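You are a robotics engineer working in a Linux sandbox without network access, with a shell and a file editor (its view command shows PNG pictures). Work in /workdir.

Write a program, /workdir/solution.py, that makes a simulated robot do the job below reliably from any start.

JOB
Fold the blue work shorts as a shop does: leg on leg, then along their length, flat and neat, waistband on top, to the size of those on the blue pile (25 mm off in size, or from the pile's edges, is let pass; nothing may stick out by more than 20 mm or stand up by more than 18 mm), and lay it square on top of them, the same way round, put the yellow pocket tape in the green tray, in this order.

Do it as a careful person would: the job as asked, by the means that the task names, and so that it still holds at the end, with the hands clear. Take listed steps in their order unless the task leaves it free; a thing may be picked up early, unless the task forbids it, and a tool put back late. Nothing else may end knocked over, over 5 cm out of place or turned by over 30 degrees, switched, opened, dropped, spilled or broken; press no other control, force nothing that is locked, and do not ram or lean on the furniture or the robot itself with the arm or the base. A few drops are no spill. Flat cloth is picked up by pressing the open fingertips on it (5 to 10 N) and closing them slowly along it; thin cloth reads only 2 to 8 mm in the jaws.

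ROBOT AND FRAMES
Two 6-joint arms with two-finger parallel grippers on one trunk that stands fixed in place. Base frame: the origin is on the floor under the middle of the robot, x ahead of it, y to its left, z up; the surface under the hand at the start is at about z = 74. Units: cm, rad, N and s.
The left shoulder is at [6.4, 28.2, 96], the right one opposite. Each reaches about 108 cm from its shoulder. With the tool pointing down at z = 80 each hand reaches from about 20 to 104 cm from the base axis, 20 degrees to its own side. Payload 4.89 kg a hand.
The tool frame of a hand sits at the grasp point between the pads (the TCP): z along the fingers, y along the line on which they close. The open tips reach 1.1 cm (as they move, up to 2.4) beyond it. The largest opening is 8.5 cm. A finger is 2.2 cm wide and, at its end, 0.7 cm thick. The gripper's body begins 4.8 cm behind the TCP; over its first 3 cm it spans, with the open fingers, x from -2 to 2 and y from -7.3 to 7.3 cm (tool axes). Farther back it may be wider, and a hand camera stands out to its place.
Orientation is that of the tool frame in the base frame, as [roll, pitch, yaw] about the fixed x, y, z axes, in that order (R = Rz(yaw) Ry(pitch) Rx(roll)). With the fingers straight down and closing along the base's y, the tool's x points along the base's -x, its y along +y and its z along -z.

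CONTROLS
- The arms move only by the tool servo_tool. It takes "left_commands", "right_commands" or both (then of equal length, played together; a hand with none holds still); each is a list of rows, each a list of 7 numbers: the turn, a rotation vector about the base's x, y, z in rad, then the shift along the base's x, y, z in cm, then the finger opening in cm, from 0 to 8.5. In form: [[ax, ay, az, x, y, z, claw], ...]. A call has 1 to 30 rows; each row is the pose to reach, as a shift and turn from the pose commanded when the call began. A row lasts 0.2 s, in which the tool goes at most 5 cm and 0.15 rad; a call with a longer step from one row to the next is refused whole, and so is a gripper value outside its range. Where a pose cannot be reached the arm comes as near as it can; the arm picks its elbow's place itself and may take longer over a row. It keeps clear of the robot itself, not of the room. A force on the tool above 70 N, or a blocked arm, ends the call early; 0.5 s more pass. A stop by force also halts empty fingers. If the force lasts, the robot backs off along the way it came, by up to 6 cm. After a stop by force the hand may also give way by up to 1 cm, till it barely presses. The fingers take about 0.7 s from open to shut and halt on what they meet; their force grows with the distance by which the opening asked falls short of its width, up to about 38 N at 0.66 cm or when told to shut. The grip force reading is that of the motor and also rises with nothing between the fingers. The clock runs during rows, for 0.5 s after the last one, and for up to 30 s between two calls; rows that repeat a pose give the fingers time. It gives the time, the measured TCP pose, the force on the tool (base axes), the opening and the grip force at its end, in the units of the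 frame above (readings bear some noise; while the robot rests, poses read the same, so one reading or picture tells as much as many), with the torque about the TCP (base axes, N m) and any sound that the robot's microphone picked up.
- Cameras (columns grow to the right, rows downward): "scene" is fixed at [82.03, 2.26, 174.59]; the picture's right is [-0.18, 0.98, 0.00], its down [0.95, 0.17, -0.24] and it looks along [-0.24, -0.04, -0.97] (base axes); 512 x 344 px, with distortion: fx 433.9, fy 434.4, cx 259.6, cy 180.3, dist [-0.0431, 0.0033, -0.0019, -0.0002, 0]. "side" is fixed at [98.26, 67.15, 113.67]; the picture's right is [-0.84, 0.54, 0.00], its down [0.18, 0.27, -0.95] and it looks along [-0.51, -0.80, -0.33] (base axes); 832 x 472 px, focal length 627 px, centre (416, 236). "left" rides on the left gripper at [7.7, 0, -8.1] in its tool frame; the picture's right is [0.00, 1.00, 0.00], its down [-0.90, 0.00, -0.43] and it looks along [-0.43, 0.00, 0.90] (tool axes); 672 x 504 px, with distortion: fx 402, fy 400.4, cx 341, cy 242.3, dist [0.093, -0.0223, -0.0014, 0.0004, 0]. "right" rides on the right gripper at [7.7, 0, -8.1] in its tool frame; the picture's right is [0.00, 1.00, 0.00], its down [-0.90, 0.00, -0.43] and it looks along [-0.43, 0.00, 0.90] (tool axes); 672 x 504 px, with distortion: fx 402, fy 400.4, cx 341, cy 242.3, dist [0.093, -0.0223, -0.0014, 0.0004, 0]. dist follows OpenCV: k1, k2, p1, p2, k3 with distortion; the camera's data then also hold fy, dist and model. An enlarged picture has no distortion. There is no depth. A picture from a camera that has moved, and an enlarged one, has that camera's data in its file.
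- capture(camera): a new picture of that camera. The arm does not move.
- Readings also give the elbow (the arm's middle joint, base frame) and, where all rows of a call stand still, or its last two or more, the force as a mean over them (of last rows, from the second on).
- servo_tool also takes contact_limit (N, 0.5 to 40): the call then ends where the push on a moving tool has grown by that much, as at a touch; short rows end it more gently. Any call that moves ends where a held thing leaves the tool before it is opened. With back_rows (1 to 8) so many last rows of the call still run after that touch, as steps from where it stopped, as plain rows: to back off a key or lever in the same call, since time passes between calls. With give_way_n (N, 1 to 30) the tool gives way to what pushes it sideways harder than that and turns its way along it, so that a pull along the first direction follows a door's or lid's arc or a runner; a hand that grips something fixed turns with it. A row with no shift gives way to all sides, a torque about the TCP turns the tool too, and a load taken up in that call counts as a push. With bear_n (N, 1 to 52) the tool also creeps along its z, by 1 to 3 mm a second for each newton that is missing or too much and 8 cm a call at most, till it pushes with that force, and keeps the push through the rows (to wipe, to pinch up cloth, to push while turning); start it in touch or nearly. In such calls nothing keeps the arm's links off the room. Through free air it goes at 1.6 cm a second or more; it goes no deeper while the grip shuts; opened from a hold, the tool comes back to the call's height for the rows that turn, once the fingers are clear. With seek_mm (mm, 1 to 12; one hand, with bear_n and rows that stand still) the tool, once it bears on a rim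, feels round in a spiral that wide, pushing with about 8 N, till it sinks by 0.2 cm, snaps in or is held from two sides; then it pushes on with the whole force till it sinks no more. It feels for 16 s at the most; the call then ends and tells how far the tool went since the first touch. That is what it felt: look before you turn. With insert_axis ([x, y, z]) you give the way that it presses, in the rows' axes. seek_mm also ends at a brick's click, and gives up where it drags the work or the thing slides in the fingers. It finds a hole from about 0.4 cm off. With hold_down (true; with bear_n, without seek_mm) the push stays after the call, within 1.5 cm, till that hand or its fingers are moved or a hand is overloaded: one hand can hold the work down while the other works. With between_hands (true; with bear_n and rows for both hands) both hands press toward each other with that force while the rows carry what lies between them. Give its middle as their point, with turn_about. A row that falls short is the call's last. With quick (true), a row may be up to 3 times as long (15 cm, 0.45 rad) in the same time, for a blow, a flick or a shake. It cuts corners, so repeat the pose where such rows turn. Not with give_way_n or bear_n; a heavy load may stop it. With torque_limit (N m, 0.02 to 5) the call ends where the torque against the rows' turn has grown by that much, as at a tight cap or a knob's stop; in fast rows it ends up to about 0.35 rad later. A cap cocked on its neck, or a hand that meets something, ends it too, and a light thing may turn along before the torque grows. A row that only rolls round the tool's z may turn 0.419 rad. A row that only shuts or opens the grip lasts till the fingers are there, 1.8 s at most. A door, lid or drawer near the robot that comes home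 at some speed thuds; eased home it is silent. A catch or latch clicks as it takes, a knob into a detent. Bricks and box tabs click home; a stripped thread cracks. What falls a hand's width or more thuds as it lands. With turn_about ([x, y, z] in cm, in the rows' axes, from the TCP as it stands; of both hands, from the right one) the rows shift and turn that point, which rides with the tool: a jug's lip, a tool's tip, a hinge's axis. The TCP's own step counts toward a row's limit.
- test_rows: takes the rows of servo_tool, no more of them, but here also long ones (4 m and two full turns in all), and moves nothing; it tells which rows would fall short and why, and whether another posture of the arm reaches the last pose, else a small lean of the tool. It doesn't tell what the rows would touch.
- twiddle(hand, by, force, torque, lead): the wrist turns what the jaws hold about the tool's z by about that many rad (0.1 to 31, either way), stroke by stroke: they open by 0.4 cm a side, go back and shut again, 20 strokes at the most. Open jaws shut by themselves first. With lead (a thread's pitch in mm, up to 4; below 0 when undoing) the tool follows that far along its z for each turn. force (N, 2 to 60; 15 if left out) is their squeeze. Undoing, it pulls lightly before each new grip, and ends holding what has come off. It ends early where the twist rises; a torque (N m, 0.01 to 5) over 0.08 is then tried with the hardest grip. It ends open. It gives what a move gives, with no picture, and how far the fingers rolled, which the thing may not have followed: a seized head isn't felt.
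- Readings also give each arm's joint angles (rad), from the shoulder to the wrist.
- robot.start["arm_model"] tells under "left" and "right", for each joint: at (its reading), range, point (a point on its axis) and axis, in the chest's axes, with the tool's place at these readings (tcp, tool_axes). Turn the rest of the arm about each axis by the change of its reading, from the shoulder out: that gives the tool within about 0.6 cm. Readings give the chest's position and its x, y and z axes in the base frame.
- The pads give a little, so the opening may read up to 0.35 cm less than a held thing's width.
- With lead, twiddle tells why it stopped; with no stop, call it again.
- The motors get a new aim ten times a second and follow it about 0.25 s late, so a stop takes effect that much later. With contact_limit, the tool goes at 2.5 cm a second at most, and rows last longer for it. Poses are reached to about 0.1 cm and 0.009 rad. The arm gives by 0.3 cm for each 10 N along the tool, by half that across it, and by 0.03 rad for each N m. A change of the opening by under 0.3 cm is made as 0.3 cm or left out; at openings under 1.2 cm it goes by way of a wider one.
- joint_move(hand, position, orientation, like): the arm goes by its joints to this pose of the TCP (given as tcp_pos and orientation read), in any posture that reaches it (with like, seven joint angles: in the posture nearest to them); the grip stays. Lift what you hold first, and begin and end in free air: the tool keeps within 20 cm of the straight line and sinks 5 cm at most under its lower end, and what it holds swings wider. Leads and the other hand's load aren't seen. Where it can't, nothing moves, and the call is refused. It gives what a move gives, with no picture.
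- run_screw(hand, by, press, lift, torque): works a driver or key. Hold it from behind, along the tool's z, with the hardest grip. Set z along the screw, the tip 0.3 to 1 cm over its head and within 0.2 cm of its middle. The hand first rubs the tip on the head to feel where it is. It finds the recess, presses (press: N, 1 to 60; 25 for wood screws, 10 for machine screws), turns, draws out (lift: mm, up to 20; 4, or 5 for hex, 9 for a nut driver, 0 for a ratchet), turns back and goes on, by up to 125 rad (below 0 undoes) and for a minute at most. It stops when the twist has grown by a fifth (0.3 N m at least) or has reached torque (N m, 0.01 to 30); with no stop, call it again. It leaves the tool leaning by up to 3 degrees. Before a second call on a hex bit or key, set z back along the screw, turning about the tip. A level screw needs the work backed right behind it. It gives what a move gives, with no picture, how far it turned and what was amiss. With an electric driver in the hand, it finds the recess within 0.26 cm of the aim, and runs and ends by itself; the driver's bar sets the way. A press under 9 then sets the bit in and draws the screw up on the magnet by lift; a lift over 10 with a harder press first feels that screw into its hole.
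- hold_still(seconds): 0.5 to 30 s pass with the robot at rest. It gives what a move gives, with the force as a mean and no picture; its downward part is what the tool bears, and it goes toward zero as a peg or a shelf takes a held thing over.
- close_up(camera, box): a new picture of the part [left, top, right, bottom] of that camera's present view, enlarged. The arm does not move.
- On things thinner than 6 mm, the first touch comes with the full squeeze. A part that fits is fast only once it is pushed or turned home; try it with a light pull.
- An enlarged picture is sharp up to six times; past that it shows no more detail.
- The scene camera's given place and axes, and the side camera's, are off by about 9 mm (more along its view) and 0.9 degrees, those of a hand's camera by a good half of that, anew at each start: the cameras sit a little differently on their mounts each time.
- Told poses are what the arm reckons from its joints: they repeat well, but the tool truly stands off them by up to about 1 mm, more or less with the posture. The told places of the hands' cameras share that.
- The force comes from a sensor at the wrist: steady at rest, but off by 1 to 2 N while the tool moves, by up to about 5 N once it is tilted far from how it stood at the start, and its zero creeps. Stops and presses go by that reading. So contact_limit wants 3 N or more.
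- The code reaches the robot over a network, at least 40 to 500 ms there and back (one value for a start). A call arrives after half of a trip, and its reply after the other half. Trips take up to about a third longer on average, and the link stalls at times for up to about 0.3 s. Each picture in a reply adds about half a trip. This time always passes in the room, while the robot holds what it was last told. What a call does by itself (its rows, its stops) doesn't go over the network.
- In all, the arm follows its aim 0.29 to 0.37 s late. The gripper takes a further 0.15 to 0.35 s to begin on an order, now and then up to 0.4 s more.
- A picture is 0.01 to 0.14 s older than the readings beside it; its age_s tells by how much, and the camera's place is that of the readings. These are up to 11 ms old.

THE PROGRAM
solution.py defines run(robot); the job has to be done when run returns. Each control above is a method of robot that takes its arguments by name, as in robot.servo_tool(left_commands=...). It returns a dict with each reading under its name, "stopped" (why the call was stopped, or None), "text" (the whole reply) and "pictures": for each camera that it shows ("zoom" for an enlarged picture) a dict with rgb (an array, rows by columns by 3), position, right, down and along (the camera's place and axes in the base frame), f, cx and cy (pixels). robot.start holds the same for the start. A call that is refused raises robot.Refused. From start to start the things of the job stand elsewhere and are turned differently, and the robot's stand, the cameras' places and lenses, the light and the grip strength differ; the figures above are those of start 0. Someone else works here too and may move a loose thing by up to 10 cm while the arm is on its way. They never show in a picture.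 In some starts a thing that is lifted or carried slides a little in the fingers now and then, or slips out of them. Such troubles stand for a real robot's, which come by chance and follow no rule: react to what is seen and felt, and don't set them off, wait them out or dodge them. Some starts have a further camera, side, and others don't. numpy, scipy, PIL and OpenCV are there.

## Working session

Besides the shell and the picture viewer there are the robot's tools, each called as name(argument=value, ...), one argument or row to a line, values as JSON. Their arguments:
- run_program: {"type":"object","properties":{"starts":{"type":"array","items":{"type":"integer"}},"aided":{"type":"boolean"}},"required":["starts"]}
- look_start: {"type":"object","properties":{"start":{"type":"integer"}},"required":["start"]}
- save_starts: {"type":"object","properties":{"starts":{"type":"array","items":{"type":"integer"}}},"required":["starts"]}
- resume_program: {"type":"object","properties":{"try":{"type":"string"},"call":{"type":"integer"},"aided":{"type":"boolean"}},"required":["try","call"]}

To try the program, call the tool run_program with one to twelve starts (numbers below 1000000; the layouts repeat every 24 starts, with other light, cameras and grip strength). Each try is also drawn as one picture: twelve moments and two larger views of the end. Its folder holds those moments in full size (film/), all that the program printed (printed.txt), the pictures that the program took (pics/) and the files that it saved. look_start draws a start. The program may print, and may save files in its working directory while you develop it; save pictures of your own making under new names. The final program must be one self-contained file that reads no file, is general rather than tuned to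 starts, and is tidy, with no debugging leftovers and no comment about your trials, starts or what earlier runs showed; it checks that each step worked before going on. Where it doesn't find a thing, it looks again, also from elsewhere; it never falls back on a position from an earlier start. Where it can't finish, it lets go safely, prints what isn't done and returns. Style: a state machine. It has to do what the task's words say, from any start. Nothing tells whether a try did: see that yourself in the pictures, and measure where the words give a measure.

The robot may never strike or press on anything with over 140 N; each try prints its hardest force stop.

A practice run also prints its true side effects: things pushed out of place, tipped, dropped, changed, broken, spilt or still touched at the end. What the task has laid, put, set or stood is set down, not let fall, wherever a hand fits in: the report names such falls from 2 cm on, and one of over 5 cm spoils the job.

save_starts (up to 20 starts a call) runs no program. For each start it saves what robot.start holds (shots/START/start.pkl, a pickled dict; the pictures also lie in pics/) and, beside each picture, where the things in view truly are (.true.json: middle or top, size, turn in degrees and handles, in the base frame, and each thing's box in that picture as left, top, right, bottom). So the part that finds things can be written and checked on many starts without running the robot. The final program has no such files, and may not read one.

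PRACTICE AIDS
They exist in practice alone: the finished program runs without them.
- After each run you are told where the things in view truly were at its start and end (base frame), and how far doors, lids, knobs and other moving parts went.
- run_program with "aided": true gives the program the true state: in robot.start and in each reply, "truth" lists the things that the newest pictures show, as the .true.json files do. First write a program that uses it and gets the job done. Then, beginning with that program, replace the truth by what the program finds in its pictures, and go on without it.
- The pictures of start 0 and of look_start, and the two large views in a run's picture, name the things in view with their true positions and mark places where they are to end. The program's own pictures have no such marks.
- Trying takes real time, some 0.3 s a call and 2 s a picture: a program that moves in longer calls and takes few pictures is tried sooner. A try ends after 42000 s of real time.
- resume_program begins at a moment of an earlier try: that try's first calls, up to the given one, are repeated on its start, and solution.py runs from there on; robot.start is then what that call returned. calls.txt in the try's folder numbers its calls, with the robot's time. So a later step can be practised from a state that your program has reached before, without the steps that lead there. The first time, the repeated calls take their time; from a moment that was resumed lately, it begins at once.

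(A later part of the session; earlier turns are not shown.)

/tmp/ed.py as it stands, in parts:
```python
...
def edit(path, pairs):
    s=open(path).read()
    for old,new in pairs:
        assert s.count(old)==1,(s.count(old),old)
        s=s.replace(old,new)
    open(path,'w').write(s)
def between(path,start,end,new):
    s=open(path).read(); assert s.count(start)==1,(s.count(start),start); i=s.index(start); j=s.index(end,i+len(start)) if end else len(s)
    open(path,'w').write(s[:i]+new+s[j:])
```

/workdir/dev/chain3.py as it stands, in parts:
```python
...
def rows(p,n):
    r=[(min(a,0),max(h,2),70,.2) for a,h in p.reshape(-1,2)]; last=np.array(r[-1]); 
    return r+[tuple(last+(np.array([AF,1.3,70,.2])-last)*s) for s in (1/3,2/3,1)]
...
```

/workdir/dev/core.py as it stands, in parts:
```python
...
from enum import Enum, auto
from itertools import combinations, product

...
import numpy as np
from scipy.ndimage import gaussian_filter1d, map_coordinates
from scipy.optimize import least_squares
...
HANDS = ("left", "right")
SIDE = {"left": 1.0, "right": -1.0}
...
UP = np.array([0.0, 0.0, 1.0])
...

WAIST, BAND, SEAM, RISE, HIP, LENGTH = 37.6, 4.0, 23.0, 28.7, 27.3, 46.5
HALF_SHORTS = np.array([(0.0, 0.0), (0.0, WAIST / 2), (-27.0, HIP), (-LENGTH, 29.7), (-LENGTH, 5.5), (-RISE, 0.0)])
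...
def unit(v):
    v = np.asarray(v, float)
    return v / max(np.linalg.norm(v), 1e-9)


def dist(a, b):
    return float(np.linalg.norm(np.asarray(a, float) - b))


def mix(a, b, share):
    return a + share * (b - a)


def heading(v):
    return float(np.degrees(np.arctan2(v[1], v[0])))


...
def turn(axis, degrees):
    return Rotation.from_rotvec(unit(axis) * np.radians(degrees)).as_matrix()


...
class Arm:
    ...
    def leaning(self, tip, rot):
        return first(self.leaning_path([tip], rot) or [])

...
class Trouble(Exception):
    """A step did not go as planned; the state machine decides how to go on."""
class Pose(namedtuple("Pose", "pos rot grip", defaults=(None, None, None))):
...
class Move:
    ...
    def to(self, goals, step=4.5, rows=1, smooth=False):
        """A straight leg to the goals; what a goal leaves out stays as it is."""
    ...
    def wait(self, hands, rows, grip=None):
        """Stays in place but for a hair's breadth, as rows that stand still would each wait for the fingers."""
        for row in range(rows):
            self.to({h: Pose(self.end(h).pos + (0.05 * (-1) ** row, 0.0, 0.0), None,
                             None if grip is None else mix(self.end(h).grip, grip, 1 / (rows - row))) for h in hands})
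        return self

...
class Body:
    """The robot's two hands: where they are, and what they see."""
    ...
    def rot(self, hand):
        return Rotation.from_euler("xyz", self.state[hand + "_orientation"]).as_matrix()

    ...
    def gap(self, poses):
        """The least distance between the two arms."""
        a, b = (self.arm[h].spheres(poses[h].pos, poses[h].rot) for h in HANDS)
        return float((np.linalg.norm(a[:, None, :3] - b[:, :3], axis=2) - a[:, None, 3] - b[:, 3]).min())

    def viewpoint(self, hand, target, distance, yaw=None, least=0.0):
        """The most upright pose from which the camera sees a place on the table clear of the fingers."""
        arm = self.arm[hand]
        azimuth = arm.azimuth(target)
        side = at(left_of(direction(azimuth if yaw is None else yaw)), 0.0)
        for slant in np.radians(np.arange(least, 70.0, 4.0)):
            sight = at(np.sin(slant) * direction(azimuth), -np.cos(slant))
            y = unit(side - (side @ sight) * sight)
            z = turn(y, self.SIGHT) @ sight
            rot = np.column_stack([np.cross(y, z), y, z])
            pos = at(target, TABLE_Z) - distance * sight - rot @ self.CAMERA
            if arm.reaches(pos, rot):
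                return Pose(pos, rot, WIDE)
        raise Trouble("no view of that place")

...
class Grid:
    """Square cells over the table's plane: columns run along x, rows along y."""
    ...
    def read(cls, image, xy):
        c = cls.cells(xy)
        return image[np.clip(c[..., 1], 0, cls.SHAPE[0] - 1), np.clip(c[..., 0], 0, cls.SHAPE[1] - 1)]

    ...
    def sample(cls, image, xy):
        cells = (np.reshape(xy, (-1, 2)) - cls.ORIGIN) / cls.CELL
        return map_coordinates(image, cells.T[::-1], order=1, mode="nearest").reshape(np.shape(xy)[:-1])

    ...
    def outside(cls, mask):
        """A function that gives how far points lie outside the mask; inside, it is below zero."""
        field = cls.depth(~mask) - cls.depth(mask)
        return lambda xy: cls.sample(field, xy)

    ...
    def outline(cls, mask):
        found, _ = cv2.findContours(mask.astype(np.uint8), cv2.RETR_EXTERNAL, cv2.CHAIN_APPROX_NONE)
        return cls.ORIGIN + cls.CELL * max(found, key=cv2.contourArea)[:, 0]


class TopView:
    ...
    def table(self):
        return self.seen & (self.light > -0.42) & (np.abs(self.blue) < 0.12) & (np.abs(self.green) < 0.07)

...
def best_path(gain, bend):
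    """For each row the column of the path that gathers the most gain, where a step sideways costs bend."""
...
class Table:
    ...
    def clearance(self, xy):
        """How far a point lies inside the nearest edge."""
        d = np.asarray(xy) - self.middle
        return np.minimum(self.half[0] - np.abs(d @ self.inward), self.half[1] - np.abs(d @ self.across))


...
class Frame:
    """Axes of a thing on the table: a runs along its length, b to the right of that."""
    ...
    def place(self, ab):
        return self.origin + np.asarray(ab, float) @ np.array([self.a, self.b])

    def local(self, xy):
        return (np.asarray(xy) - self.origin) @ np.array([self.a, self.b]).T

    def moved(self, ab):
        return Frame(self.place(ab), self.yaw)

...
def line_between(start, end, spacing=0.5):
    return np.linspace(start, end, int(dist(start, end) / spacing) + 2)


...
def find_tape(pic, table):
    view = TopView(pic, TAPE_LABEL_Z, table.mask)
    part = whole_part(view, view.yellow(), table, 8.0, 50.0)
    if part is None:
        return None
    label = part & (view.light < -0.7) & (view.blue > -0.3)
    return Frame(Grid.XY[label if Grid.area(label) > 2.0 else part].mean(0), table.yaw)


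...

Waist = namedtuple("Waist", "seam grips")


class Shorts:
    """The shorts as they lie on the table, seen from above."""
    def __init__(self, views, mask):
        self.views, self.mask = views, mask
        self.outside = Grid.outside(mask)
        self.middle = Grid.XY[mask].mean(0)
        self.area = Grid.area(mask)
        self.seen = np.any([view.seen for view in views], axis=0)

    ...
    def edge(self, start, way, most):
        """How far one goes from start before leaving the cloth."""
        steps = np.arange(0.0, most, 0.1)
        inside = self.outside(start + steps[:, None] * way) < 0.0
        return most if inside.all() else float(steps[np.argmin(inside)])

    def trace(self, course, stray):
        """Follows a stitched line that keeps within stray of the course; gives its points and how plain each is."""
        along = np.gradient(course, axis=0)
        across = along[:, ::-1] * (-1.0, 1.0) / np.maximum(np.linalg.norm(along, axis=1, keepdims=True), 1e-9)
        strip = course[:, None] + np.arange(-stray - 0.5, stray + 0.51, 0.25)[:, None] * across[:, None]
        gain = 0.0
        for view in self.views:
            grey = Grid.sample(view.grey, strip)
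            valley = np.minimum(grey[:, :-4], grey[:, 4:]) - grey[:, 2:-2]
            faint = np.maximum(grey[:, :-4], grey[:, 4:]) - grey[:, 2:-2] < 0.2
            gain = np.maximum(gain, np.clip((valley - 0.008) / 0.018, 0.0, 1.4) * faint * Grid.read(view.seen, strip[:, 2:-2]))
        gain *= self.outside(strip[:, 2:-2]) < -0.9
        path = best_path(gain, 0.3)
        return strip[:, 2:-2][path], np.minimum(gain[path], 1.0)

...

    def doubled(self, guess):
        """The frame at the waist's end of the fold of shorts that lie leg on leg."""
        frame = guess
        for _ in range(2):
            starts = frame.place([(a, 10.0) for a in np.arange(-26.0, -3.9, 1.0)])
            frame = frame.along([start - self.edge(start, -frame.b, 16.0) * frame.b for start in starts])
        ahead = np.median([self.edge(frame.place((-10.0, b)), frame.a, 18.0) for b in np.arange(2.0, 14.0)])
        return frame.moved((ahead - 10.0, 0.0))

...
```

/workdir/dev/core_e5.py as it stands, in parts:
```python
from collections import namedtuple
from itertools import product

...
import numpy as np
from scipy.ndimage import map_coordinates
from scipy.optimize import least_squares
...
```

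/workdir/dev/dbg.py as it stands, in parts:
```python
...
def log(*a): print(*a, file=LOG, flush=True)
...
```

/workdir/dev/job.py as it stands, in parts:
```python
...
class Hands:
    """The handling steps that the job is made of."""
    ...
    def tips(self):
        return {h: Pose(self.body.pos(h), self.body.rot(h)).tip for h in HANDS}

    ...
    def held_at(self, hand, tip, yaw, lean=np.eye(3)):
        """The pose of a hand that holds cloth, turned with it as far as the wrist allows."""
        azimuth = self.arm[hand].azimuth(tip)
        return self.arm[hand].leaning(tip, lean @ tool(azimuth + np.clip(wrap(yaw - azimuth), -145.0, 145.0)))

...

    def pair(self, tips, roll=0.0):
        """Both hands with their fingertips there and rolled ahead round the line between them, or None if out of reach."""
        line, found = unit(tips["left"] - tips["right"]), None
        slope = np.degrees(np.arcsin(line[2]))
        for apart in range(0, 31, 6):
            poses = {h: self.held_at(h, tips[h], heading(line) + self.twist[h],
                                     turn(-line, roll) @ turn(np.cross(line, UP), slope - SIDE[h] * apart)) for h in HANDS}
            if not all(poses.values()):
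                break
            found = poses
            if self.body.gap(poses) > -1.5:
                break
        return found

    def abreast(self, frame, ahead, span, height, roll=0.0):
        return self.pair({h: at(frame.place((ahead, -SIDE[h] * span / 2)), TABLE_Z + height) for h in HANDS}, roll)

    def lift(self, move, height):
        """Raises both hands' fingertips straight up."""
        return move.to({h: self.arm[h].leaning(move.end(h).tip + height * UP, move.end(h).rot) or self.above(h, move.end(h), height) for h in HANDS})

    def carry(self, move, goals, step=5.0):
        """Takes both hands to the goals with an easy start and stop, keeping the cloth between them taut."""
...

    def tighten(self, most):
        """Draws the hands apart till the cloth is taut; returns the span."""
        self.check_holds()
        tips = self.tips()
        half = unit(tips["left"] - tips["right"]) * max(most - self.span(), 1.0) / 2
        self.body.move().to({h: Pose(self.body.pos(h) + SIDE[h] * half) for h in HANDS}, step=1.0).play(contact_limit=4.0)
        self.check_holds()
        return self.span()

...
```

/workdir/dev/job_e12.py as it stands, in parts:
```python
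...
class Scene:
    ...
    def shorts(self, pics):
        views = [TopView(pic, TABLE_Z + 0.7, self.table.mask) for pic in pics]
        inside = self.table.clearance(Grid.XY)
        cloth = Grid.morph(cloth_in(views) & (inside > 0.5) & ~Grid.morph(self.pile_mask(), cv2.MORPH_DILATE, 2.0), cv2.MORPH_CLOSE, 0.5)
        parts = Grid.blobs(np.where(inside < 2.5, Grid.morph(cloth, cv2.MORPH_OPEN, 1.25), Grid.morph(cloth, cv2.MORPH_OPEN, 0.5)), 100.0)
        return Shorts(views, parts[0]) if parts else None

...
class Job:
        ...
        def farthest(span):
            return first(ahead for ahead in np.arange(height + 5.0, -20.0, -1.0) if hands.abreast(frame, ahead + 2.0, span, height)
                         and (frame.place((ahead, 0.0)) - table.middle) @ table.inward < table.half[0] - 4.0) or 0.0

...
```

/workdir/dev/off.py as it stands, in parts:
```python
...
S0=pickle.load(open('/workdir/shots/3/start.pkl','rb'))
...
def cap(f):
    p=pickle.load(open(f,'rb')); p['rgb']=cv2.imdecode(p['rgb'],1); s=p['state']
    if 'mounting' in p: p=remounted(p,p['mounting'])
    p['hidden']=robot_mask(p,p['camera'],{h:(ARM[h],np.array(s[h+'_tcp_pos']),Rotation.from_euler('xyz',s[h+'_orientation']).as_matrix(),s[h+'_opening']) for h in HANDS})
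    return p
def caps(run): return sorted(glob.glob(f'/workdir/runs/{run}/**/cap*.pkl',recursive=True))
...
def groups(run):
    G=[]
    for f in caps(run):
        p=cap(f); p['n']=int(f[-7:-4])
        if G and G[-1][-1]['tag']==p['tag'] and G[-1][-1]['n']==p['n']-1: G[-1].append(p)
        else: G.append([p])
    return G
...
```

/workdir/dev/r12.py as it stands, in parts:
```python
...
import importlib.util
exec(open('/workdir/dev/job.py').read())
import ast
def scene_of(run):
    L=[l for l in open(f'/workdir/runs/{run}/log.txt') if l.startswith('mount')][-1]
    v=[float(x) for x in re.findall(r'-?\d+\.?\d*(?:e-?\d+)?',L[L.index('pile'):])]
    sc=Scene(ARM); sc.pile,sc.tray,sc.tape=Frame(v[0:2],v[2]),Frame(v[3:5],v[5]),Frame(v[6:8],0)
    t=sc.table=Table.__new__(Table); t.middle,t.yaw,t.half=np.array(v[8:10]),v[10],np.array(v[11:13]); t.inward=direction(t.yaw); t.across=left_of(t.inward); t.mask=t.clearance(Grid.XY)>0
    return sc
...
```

```bash
cd /workdir/dev; sed -n 1,8p e11.py | cut -c1-200; cat /tmp/ed.py; cat > /tmp/e1.py <<'E'
exec(open('/tmp/ed.py').read())
C='/workdir/dev/core.py'
edit(C,[("(0.05 * (-1) ** row, 0.0, 0.0)","(0.12 * (-1) ** row, 0.0, 0.0)"),
("def viewpoint(self, hand, target, distance, yaw=None, least=0.0):","def viewpoint(self, hand, target, distance, yaw=None):"),
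("for slant in np.radians(np.arange(least, 70.0, 4.0)):","for slant in np.radians(sorted(np.arange(-40.0, 70.0, 4.0), key=lambda s: abs(s - 1.0))):"),
("""    if part is None:
        return None
    label =""","""    if part is None or table.clearance(Grid.XY[part].mean(0)) < 1.0 or np.ptp(Grid.XY[part], axis=0).max() > 10.0:
        return None
    label ="""),
('''Waist = namedtuple("Waist", "seam grips")


''',''),
("WAIST, BAND, SEAM, RISE, HIP, LENGTH = 37.6, 4.0, 23.0, 28.7, 27.3, 46.5","WAIST, RISE, HIP, LENGTH = 37.6, 28.7, 27.3, 46.5"),
("from scipy.ndimage import gaussian_filter1d, map_coordinates","from scipy.ndimage import map_coordinates"),
("from itertools import combinations, product","from itertools import product"),
("""        self.outside = Grid.outside(mask)
        self.middle =""","""        self.outside = Grid.outside(mask)
        self.outline = Grid.outline(mask)
        self.middle ="""),
])
between(C,"    def trace(self, course, stray):","    def doubled(self, guess):",'''    def farthest(self, way):
        return self.outline[np.argmax(self.outline @ way)]

    def two_corners(self, frame, flare):
        """The left and the right corner of the end that the frame points to; with more flare, ones farther to the sides."""
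        return [self.farthest(frame.a - SIDE[h] * flare * frame.b) for h in HANDS]

    def notch(self, start, end):
        """How far the cloth's edge recedes from the line between two points."""
        return float(self.outside(line_between(mix(start, end, 0.25), mix(start, end, 0.75))).max())

    def trace(self, frame, length, stray):
        """Follows a stitched line back from the frame's origin; gives its points and how plain each is."""
        strip = frame.place(np.dstack(np.meshgrid(-np.arange(0.0, length, 0.5), np.arange(-stray - 0.5, stray + 0.51, 0.25), indexing="ij")))
        gain = 0.0
        for view in self.views:
            grey = Grid.sample(view.grey, strip)
            valley = np.minimum(grey[:, :-4], grey[:, 4:]) - grey[:, 2:-2]
            faint = np.maximum(grey[:, :-4], grey[:, 4:]) - grey[:, 2:-2] < 0.2
            gain = np.maximum(gain, np.clip((valley - 0.008) / 0.018, 0.0, 1.4) * faint * Grid.read(view.seen, strip[:, 2:-2]))
        path = best_path(gain, 0.3)
        return strip[:, 2:-2][path], np.minimum(gain[path], 1.0)

    def centre_seam(self, guess, slack):
        """Both ends of the centre seam, if the shorts lie open with their waist where the guess points."""
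        left, right = self.two_corners(guess, 0.6)
        frame = Frame(mix(left, right, 0.5), heading(left - right) - 90.0)
        across = np.arange(-7.0, 7.1, 0.25)
        depths = np.array([15.0 + self.edge(frame.place((-15.0, b)), -frame.a, 25.0) for b in across])
        crotch = frame.place((-depths.min(), across[depths < depths.min() + 1.2].mean()))
        seam = Frame(frame.origin, heading(frame.origin - crotch))
        points, plain = self.trace(seam.moved((-5.0, 0.0)), 8.0, 2.5)
        if plain.mean() > 0.6:
            seam = seam.moved((0.0, 0.6 * seam.local(points[:8])[:, 1].mean()))
        top = seam.place((self.edge(seam.place((-8.0, 0.0)), seam.a, 14.0) - 8.0, 0.0))
        misfits = abs(dist(left, right) - WAIST) - 2.5, abs(dist(top, crotch) - RISE + 0.7) - 2.0, abs(frame.local(crotch)[1]) - 3.0
        return (top, crotch) if max(misfits) < slack else None

''')
E
python3 /tmp/e1.py; cat > s6.py <<'E'
"""shape features of each INSPECT view against the last lay"""
from r12 import *
def lays(run):
    out={}; tag=''; last=None
    for l in open(f'/workdir/runs/{run}/log.txt'):
        if l.startswith('=='): tag=l.split()[1]
        m=re.match(r'  #(\d+) rows.* L \[([^\]]*)\].* R \[([^\]]*)\]',l)
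        if m and tag in('SPREAD','OPEN_OUT'):
            L,R=(np.array(m[k].split(),float) for k in(2,3))
            if max(L[2],R[2])<78.5: last=(tag,L[:2],R[:2])
        elif tag in('LIFT_HEAP','LEG_ON_LEG'): last=None
        m=re.match(r'  #(\d+) capture',l)
        if m: out[int(m[1])]=last
    return out
if __name__=='__main__':
  for r in sys.argv[1].split(','):
    sc=scene_of(r); LL=lays(r)
    for g in groups(r):
        if g[0]['tag']!='INSPECT' or not LL[g[0]['n']]: continue
        tag,L,R=LL[g[0]['n']]; sh=sc.shorts([p for p in g if p['camera'] in HANDS]); f=Frame(mix(L,R,.5),heading(L-R)-90); t=[t for t in g[0]['truth'] if 'own_corners' in t][0]
        if tag=='OPEN_OUT':
            s=sh.centre_seam(f,9); l,rr=sh.two_corners(f,0.6); F=Frame(s[0],heading(s[0]-s[1])) if s else f
            print(r[4:],g[0]['n'],'OPEN',[bool(sh.centre_seam(f,k)) for k in(0,1)],'w %.1f'%dist(l,rr),'len %.1f'%dist(*s) if s else '','yaw %.0f'%(F.yaw-heading(l-rr)+90),'C',F.local(t['neck'][:2]),'W',F.local(np.array(t['own_corners'])[2:,:2]).ravel(),'area %.0f'%sh.area)
        else:
            l,rr=sh.two_corners(f,0.5); W=np.array(t['own_corners'])[:,:2]; nm=lambda p:'%s%.0f'%(['H0','H1','W1','W0'][np.argmin(np.linalg.norm(W-p,axis=1))]+'~',np.linalg.norm(W-p,axis=1).min())
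            print(r[4:],g[0]['n'],'span %.0f notch %.1f'%(dist(L,R),sh.notch(L,R)),'held',nm(L),nm(R),'free',nm(l),nm(rr),'apart %.0f tilt %.0f notch %.1f'%(dist(l,rr),heading(l-rr)-90-f.yaw,sh.notch(l,rr)),f.local([l,rr]).ravel(),'outer',*[nm(p) for p in sh.two_corners(Frame(f.origin,f.yaw+180),5)][::-1])
E
python3 s6.py 014_start24,014_start28,014_start30,014_start31,014_start49,014_start71,011_start29,011_start34,011_start36,011_start43,011_start47
```

```text
SW = {
 'pump': [(-1.5, 30), (-8, 29), (-17, 29.5), (-7.5, 33), (0, 29.5), (0, 20), (0, 8)],
 'single': [(-17, 31), (-7.5, 30), (0, 31), (0, 20), (0, 8)],
 'pump early': [(-1.5, 30), (-8, 30), (-17, 31), (-7.5, 32), (0, 25), (0, 13), (0, 8)],
 'single early': [(-17, 31), (-7.5, 30), (0, 25), (0, 13), (0, 8)],
 'pump small': [(-1, 29), (-6, 29), (-12, 29), (-6, 30), (0, 28), (0, 18), (0, 9)],
 'static': [(0, 29), (0, 26), (0, 23), (-1, 20), (-3, 16), (-6, 12), (-9, 8)],
}
import re
def edit(path, pairs):
    s=open(path).read()
    for old,new in pairs:
        assert s.count(old)==1,(s.count(old),old)
        s=s.replace(old,new)
    open(path,'w').write(s)
def between(path,start,end,new):
    s=open(path).read(); assert s.count(start)==1,(s.count(start),start); i=s.index(start); j=s.index(end,i+len(start)) if end else len(s)
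    open(path,'w').write(s[:i]+new+s[j:])
start24 39 span 52 notch 4.8 held H0~13 H1~5 free W0~0 W1~0 apart 12 tilt -11 notch 1.9 [38.3 -7.1 36.2  4.4] outer H0~7 H1~3
start24 50 span 52 notch -0.8 held H0~11 W1~2 free H1~1 H1~1 apart 0 tilt 1 notch -0.2 [41.3 13.2 41.3 13.7] outer H0~7 W1~1
start24 61 span 61 notch -0.7 held H0~5 W1~3 free H1~1 H1~1 apart 1 tilt 0 notch -0.2 [38.6 13.6 38.6 14.4] outer H0~2 W1~1
start24 72 span 67 notch 4.7 held H0~2 H1~0 free W0~1 W1~0 apart 27 tilt -2 notch 3.3 [ 36.8 -13.6  35.8  13.2] outer H0~3 H1~1
start24 83 OPEN [False, False] w 38.9 len 27.1 yaw -12 C [-26.1  12.6] W [-21.9   8.2 -31.3   9.7] area 1360
start24 94 span 61 notch 6.1 held H0~7 H1~2 free W0~1 W1~0 apart 30 tilt -3 notch 3.1 [ 37.3 -15.3  35.6  15. ] outer H0~4 H1~3
start24 105 OPEN [False, True] w 34.5 len 27.5 yaw 2 C [ 0.1 -0.2] W [ -0.7  18.6  -0.1 -16.8] area 1988
start28 48 span 51 notch 6.1 held H0~15 H1~1 free W0~0 W1~1 apart 15 tilt -10 notch 2.6 [ 39.7 -11.2  37.2   3.3] outer H0~9 H1~1
start28 59 span 60 notch 5.2 held H0~11 H1~2 free W0~0 W1~1 apart 35 tilt 10 notch 1.1 [ 31.  -24.7  37.2   9.8] outer H0~9 H1~1
start28 70 span 30 notch -0.8 held W0~4 W1~2 free H0~4 H1~7 apart 53 tilt -4 notch 3.3 [ 35.6 -28.1  31.8  24.9] outer H0~1 H1~1
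start28 81 span 59 notch -0.3 held H0~1 W1~1 free H1~2 H1~1 apart 2 tilt 9 notch -0.2 [42.4 12.9 42.7 14.4] outer H0~4 W1~2
start28 92 span 47 notch 2.2 held H0~17 W1~3 free H1~2 H1~0 apart 2 tilt 14 notch -0.3 [36.5  1.3 37.   3.3] outer H0~5 W1~0
start28 103 span 58 notch 0.6 held H0~2 W1~3 free H1~1 H1~0 apart 1 tilt 0 notch -0.2 [35.6  6.6 35.6  7.6] outer H0~2 W1~1
start28 114 span 40 notch -1.0 held W0~14 W1~4 free H0~3 W0~11 apart 29 tilt -23 notch 1.0 [ 28.8 -28.2  17.5  -1.2] outer H0~8 W1~0
start30 39 span 45 notch 4.4 held H0~13 H1~2 free W0~0 W1~1 apart 17 tilt -16 notch 2.9 [37.9 -5.6 33.5 10.4] outer H0~2 H1~6
start30 50 span 51 notch 0.4 held H0~11 W1~3 free H0~8 H1~1 apart 35 tilt 23 notch 3.8 [ 17.8 -28.3  31.5   3.9] outer H0~3 W1~1
start30 61 OPEN [False, False] w 28.9  yaw -1 C [-7.6 -4. ] W [ -3.   12.5   0.3 -14.4] area 1811
start30 72 span 57 notch -1.0 held H0~1 W1~3 free H1~1 H1~2 apart 0 tilt 0 notch -0.2 [32.5 14.5 32.5 15. ] outer H0~0 W1~6
start30 83 span 58 notch 0.4 held H0~3 W1~10 free H0~23 H1~4 apart 44 tilt 12 notch 2.6 [ 12.4 -13.1  21.4  29.6] outer H0~1 W1~12
start30 94 span 64 notch 4.0 held H0~3 H1~3 free W0~0 W1~1 apart 34 tilt 6 notch 0.2 [ 30.4 -17.   34.   17.2] outer H0~1 H1~5
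start30 105 OPEN [False, False] w 38.0 len 25.0 yaw 4 C [-2.3 -2.1] W [ -2.5  14.5   0.4 -19.9] area 1869
start31 45 span 44 notch 2.6 held H0~14 H1~4 free W0~2 W1~1 apart 30 tilt -18 notch 1.9 [ 33.7 -11.5  24.3  17.1] outer H0~6 H1~4
start31 48 span 44 notch 2.5 held H0~14 H1~4 free W0~2 W1~1 apart 30 tilt -18 notch 2.1 [ 33.8 -11.3  24.5  17. ] outer H0~5 H1~5
start31 59 span 60 notch -0.9 held H0~2 H1~2 free W0~0 W1~0 apart 37 tilt -13 notch -0.3 [ 27.9 -11.2  19.9  24.7] outer H0~3 H1~6
start31 62 span 60 notch -0.9 held H0~2 H1~2 free W0~0 W1~0 apart 37 tilt -13 notch -0.3 [ 27.9 -11.2  19.9  24.7] outer H0~3 H1~4
start31 73 OPEN [True, True] w 36.3 len 28.5 yaw -2 C [ 0.1 -0.6] W [  0.5  18.3  -0.8 -18.7] area 1801
start31 76 OPEN [True, True] w 36.3 len 28.6 yaw -1 C [ 0.1 -0.5] W [  0.4  18.4  -0.7 -18.7] area 1801
start31 79 OPEN [True, True] w 36.3 len 28.4 yaw -2 C [ 0.3 -0.6] W [  0.7  18.2  -0.6 -18.8] area 1821
start31 88 OPEN [True, True] w 36.7 len 28.7 yaw -2 C [ 0.1 -0.6] W [  0.5  18.3  -0.7 -18.8] area 1777
start31 91 OPEN [True, True] w 36.3 len 28.5 yaw -1 C [ 0.1 -0.5] W [  0.4  18.4  -0.7 -18.7] area 1792
start31 94 OPEN [True, True] w 36.3 len 28.5 yaw -1 C [ 0.3 -0.6] W [  0.6  18.3  -0.4 -18.8] area 1815
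start49 51 span 54 notch 4.9 held H0~14 H1~2 free W0~1 W1~0 apart 35 tilt 21 notch 1.4 [ 23.8 -29.3  36.7   3.8] outer H0~4 H1~2
start49 62 span 31 notch -0.8 held W0~4 W1~2 free H0~2 H1~3 apart 58 tilt -4 notch 4.5 [ 37.9 -28.6  33.8  28.9] outer H0~12 H1~2
start49 73 span 63 notch 6.7 held H0~0 H1~1 free W0~1 W1~1 apart 34 tilt -2 notch 1.1 [ 37.2 -15.5  36.   18.2] outer H0~2 H1~3
start49 84 OPEN [True, True] w 36.3 len 26.9 yaw -2 C [ 0.4 -0.6] W [  1.1  18.6   0.  -18.5] area 2178
start71 57 span 51 notch 5.7 held H0~16 H1~3 free W0~0 W1~0 apart 14 tilt -9 notch 2.9 [ 39.8 -11.2  37.5   2.3] outer H0~9 H1~2
start71 68 span 39 notch -3.5 held W0~14 W1~3 free H0~5 H1~5 apart 46 tilt 18 notch 6.0 [ 22.4 -28.6  36.2  15.2] outer H0~3 W1~2
start71 79 span 55 notch -0.3 held H0~5 W1~2 free H1~1 H1~1 apart 2 tilt 8 notch -0.3 [35.6 13.6 35.9 15.3] outer H0~4 W1~4
start71 91 span 64 notch 5.0 held H0~1 H1~4 free W0~0 W1~1 apart 29 tilt -0 notch 1.4 [ 34.6 -15.8  34.4  13. ] outer H0~2 H1~1
start71 102 OPEN [False, True] w 35.8 len 26.1 yaw 5 C [-0.2 -0.7] W [ -3.4  17.    2.1 -18.2] area 1800
start71 113 span 57 notch 0.4 held W0~3 H1~3 free H0~1 H0~0 apart 0 tilt -0 notch -0.2 [37.  -9.2 37.  -8.7] outer W0~0 H1~2
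start36 39 span 43 notch 4.8 held H0~13 H1~5 free W0~5 W0~3 apart 7 tilt -18 notch 0.1 [36.7 -7.9 34.5 -0.9] outer H0~4 H1~5
start36 50 span 56 notch 4.2 held H0~7 H1~13 free W0~0 W1~1 apart 36 tilt -18 notch -0.3 [36.4 -7.5 25.4 26.5] outer H0~5 H1~13
start36 61 OPEN [True, True] w 36.3 len 28.1 yaw 1 C [0.5 0.3] W [ -0.6  19.1   0.7 -18. ] area 2246
start36 86 span 51 notch -1.3 held W1~15 H1~2 free H0~16 H0~5 apart 15 tilt -7 notch 1.4 [ 36.5 -14.7  34.7   0.3] outer W1~14 H1~1
start36 97 span 54 notch 4.0 held H0~8 H1~3 free W0~0 W1~1 apart 32 tilt 3 notch 0.6 [ 31.9 -23.5  33.4   8.7] outer H0~9 H1~1
start43 39 span 43 notch 5.1 held H0~16 H1~13 free W0~0 W0~9 apart 9 tilt -25 notch 0.2 [39.2 -9.4 35.7 -1.7] outer H0~3 H1~4
start47 72 OPEN [False, True] w 34.9 len 27.9 yaw 4 C [0.5 1.6] W [ -0.3  16.8   1.5 -17.2] area 1976
```

```bash
cd /workdir/dev; cat > /tmp/e2.py <<'E'
exec(open('/tmp/ed.py').read())
C='/workdir/dev/core.py'; J='/workdir/dev/job.py'
edit(C,[("abs(dist(left, right) - WAIST) - 2.5, abs(dist(top, crotch) - RISE + 0.7) - 2.0, abs(frame.local(crotch)[1]) - 3.0",
"abs(dist(left, right) - WAIST + 0.7) - 2.7, abs(dist(top, crotch) - RISE + 0.6) - 1.7, abs(frame.local(crotch)[1]) - 1.5")])
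between(J,"    def pair(self, tips, roll=0.0):","    def abreast(",'''    def parted(self, poses_for):
        """The poses for the least angle by which the hands lean apart to leave room between the arms, or None if out of reach."""
        options = []
        for poses in map(poses_for, range(0, 31, 6)):
            if not all(poses.values()):
                break
            options.append((self.body.gap(poses), poses))
            if options[-1][0] > -1.5:
                break
        return max(options, key=lambda option: option[0], default=(0.0, None))[1]

    def pair(self, tips, roll=0.0):
        """Both hands with their fingertips there and rolled ahead round the line between them."""
        line = unit(tips["left"] - tips["right"])
        slope = np.degrees(np.arcsin(line[2]))
        return self.parted(lambda apart: {h: self.held_at(h, tips[h], heading(line) + self.twist[h],
                                                          turn(-line, roll) @ turn(np.cross(line, UP), slope - SIDE[h] * apart)) for h in HANDS})

    def as_turned(self, tips, rots):
        """Both hands with their fingertips there and turned so, as nearly as reach and room allow."""
        axis = np.cross(tips["left"] - tips["right"], UP)
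        return self.parted(lambda apart: {h: self.arm[h].leaning(tips[h], turn(axis, -SIDE[h] * apart) @ rots[h]) for h in HANDS})

''')
between(J,"    def lift(self, move, height):","    def tighten(",'''    def carry(self, goals, lift, step):
        """Lifts both hands and takes them to the goals with an easy start and stop, keeping the cloth between them taut."""
        if not goals:
            raise Trouble("the arms cannot hold the cloth there")
        move, starts = self.body.move(), dict(self.body.aim)
        spins = {h: Rotation.from_matrix(goals[h].rot @ starts[h].rot.T).as_rotvec() for h in HANDS}
        middles = [(p["left"].tip + p["right"].tip) / 2 for p in (starts, goals)]
        lines = [p["left"].tip - p["right"].tip for p in (starts, goals)]
        rows = max(max((dist(starts[h].tip, goals[h].tip) + lift) / step, np.linalg.norm(spins[h]) / (0.035 * step)) for h in HANDS)
        for s in np.linspace(0.0, 1.0, int(1.5 * rows) + 3)[1:-1]:
            s = s * s * (3 - 2 * s)
            middle = (1 - s) ** 2 * middles[0] + 2 * s * (1 - s) * (middles[0] + lift * UP) + s ** 2 * middles[1]
            half = unit(mix(*lines, s * s)) * mix(*np.linalg.norm(lines, axis=1), s) / 2
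            poses = self.as_turned({h: middle + SIDE[h] * half for h in HANDS},
                                   {h: Rotation.from_rotvec(s * spins[h]).as_matrix() @ starts[h].rot for h in HANDS})
            if poses:
                move.to(poses, step=12.0)
        return move.to(goals, step=12.0)

''')
E
python3 /tmp/e2.py; cat > /tmp/t.py <<'E'
import sys; sys.path.insert(0,'/workdir/dev')
from r12 import *
class R: start=S0
b=Body(R); H=Hands(b)
p=cap('/workdir/runs/014_start49/cap090.pkl') if glob.glob('/workdir/runs/014_start49/cap090.pkl') else cap([f for f in caps('014_start49') if '090' in f][0]); s=p['state']
P={h:Pose(np.array(s[h+'_tcp_pos']),Rotation.from_euler('xyz',s[h+'_orientation']).as_matrix(),0) for h in HANDS}
print(b.gap(P),[P[h].rot[:,2] for h in HANDS],[P[h].rot[:,0] for h in HANDS])
for dz in(-15,-10,-5,0,5,10,20):
    q=H.as_turned({h:P[h].tip+dz*UP for h in HANDS},{h:P[h].rot for h in HANDS}); q0={h:P[h]._replace(pos=P[h].pos+dz*UP) for h in HANDS}
    print(dz,'%.1f %.1f'%(b.gap(q0),b.gap(q)),[np.round(q[h].rot[:,2],2).tolist() for h in HANDS])
E
python3 /tmp/t.py
```

```text
-4.341794979676344 [array([ 0.3, -0. , -0.9]), array([ 0.3, -0. , -0.9])] [array([-0.9,  0.1, -0.3]), array([-0.9,  0.1, -0.3])]
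-15 -4.3 0.6 [[0.25, -0.02, -0.97], [0.43, -0.03, -0.9]]
-10 -4.3 -0.6 [[0.29, -0.03, -0.96], [0.43, -0.03, -0.9]]
-5 -4.3 -0.6 [[0.29, -0.03, -0.96], [0.43, -0.03, -0.9]]
0 -4.3 -0.4 [[0.35, -0.06, -0.93], [0.53, -0.04, -0.85]]
5 -4.3 0.7 [[0.37, -0.08, -0.92], [0.61, -0.04, -0.79]]
10 -4.3 -0.5 [[0.41, -0.09, -0.91], [0.61, -0.04, -0.79]]
20 -4.3 -1.0 [[0.53, -0.14, -0.84], [0.76, -0.05, -0.65]]
```

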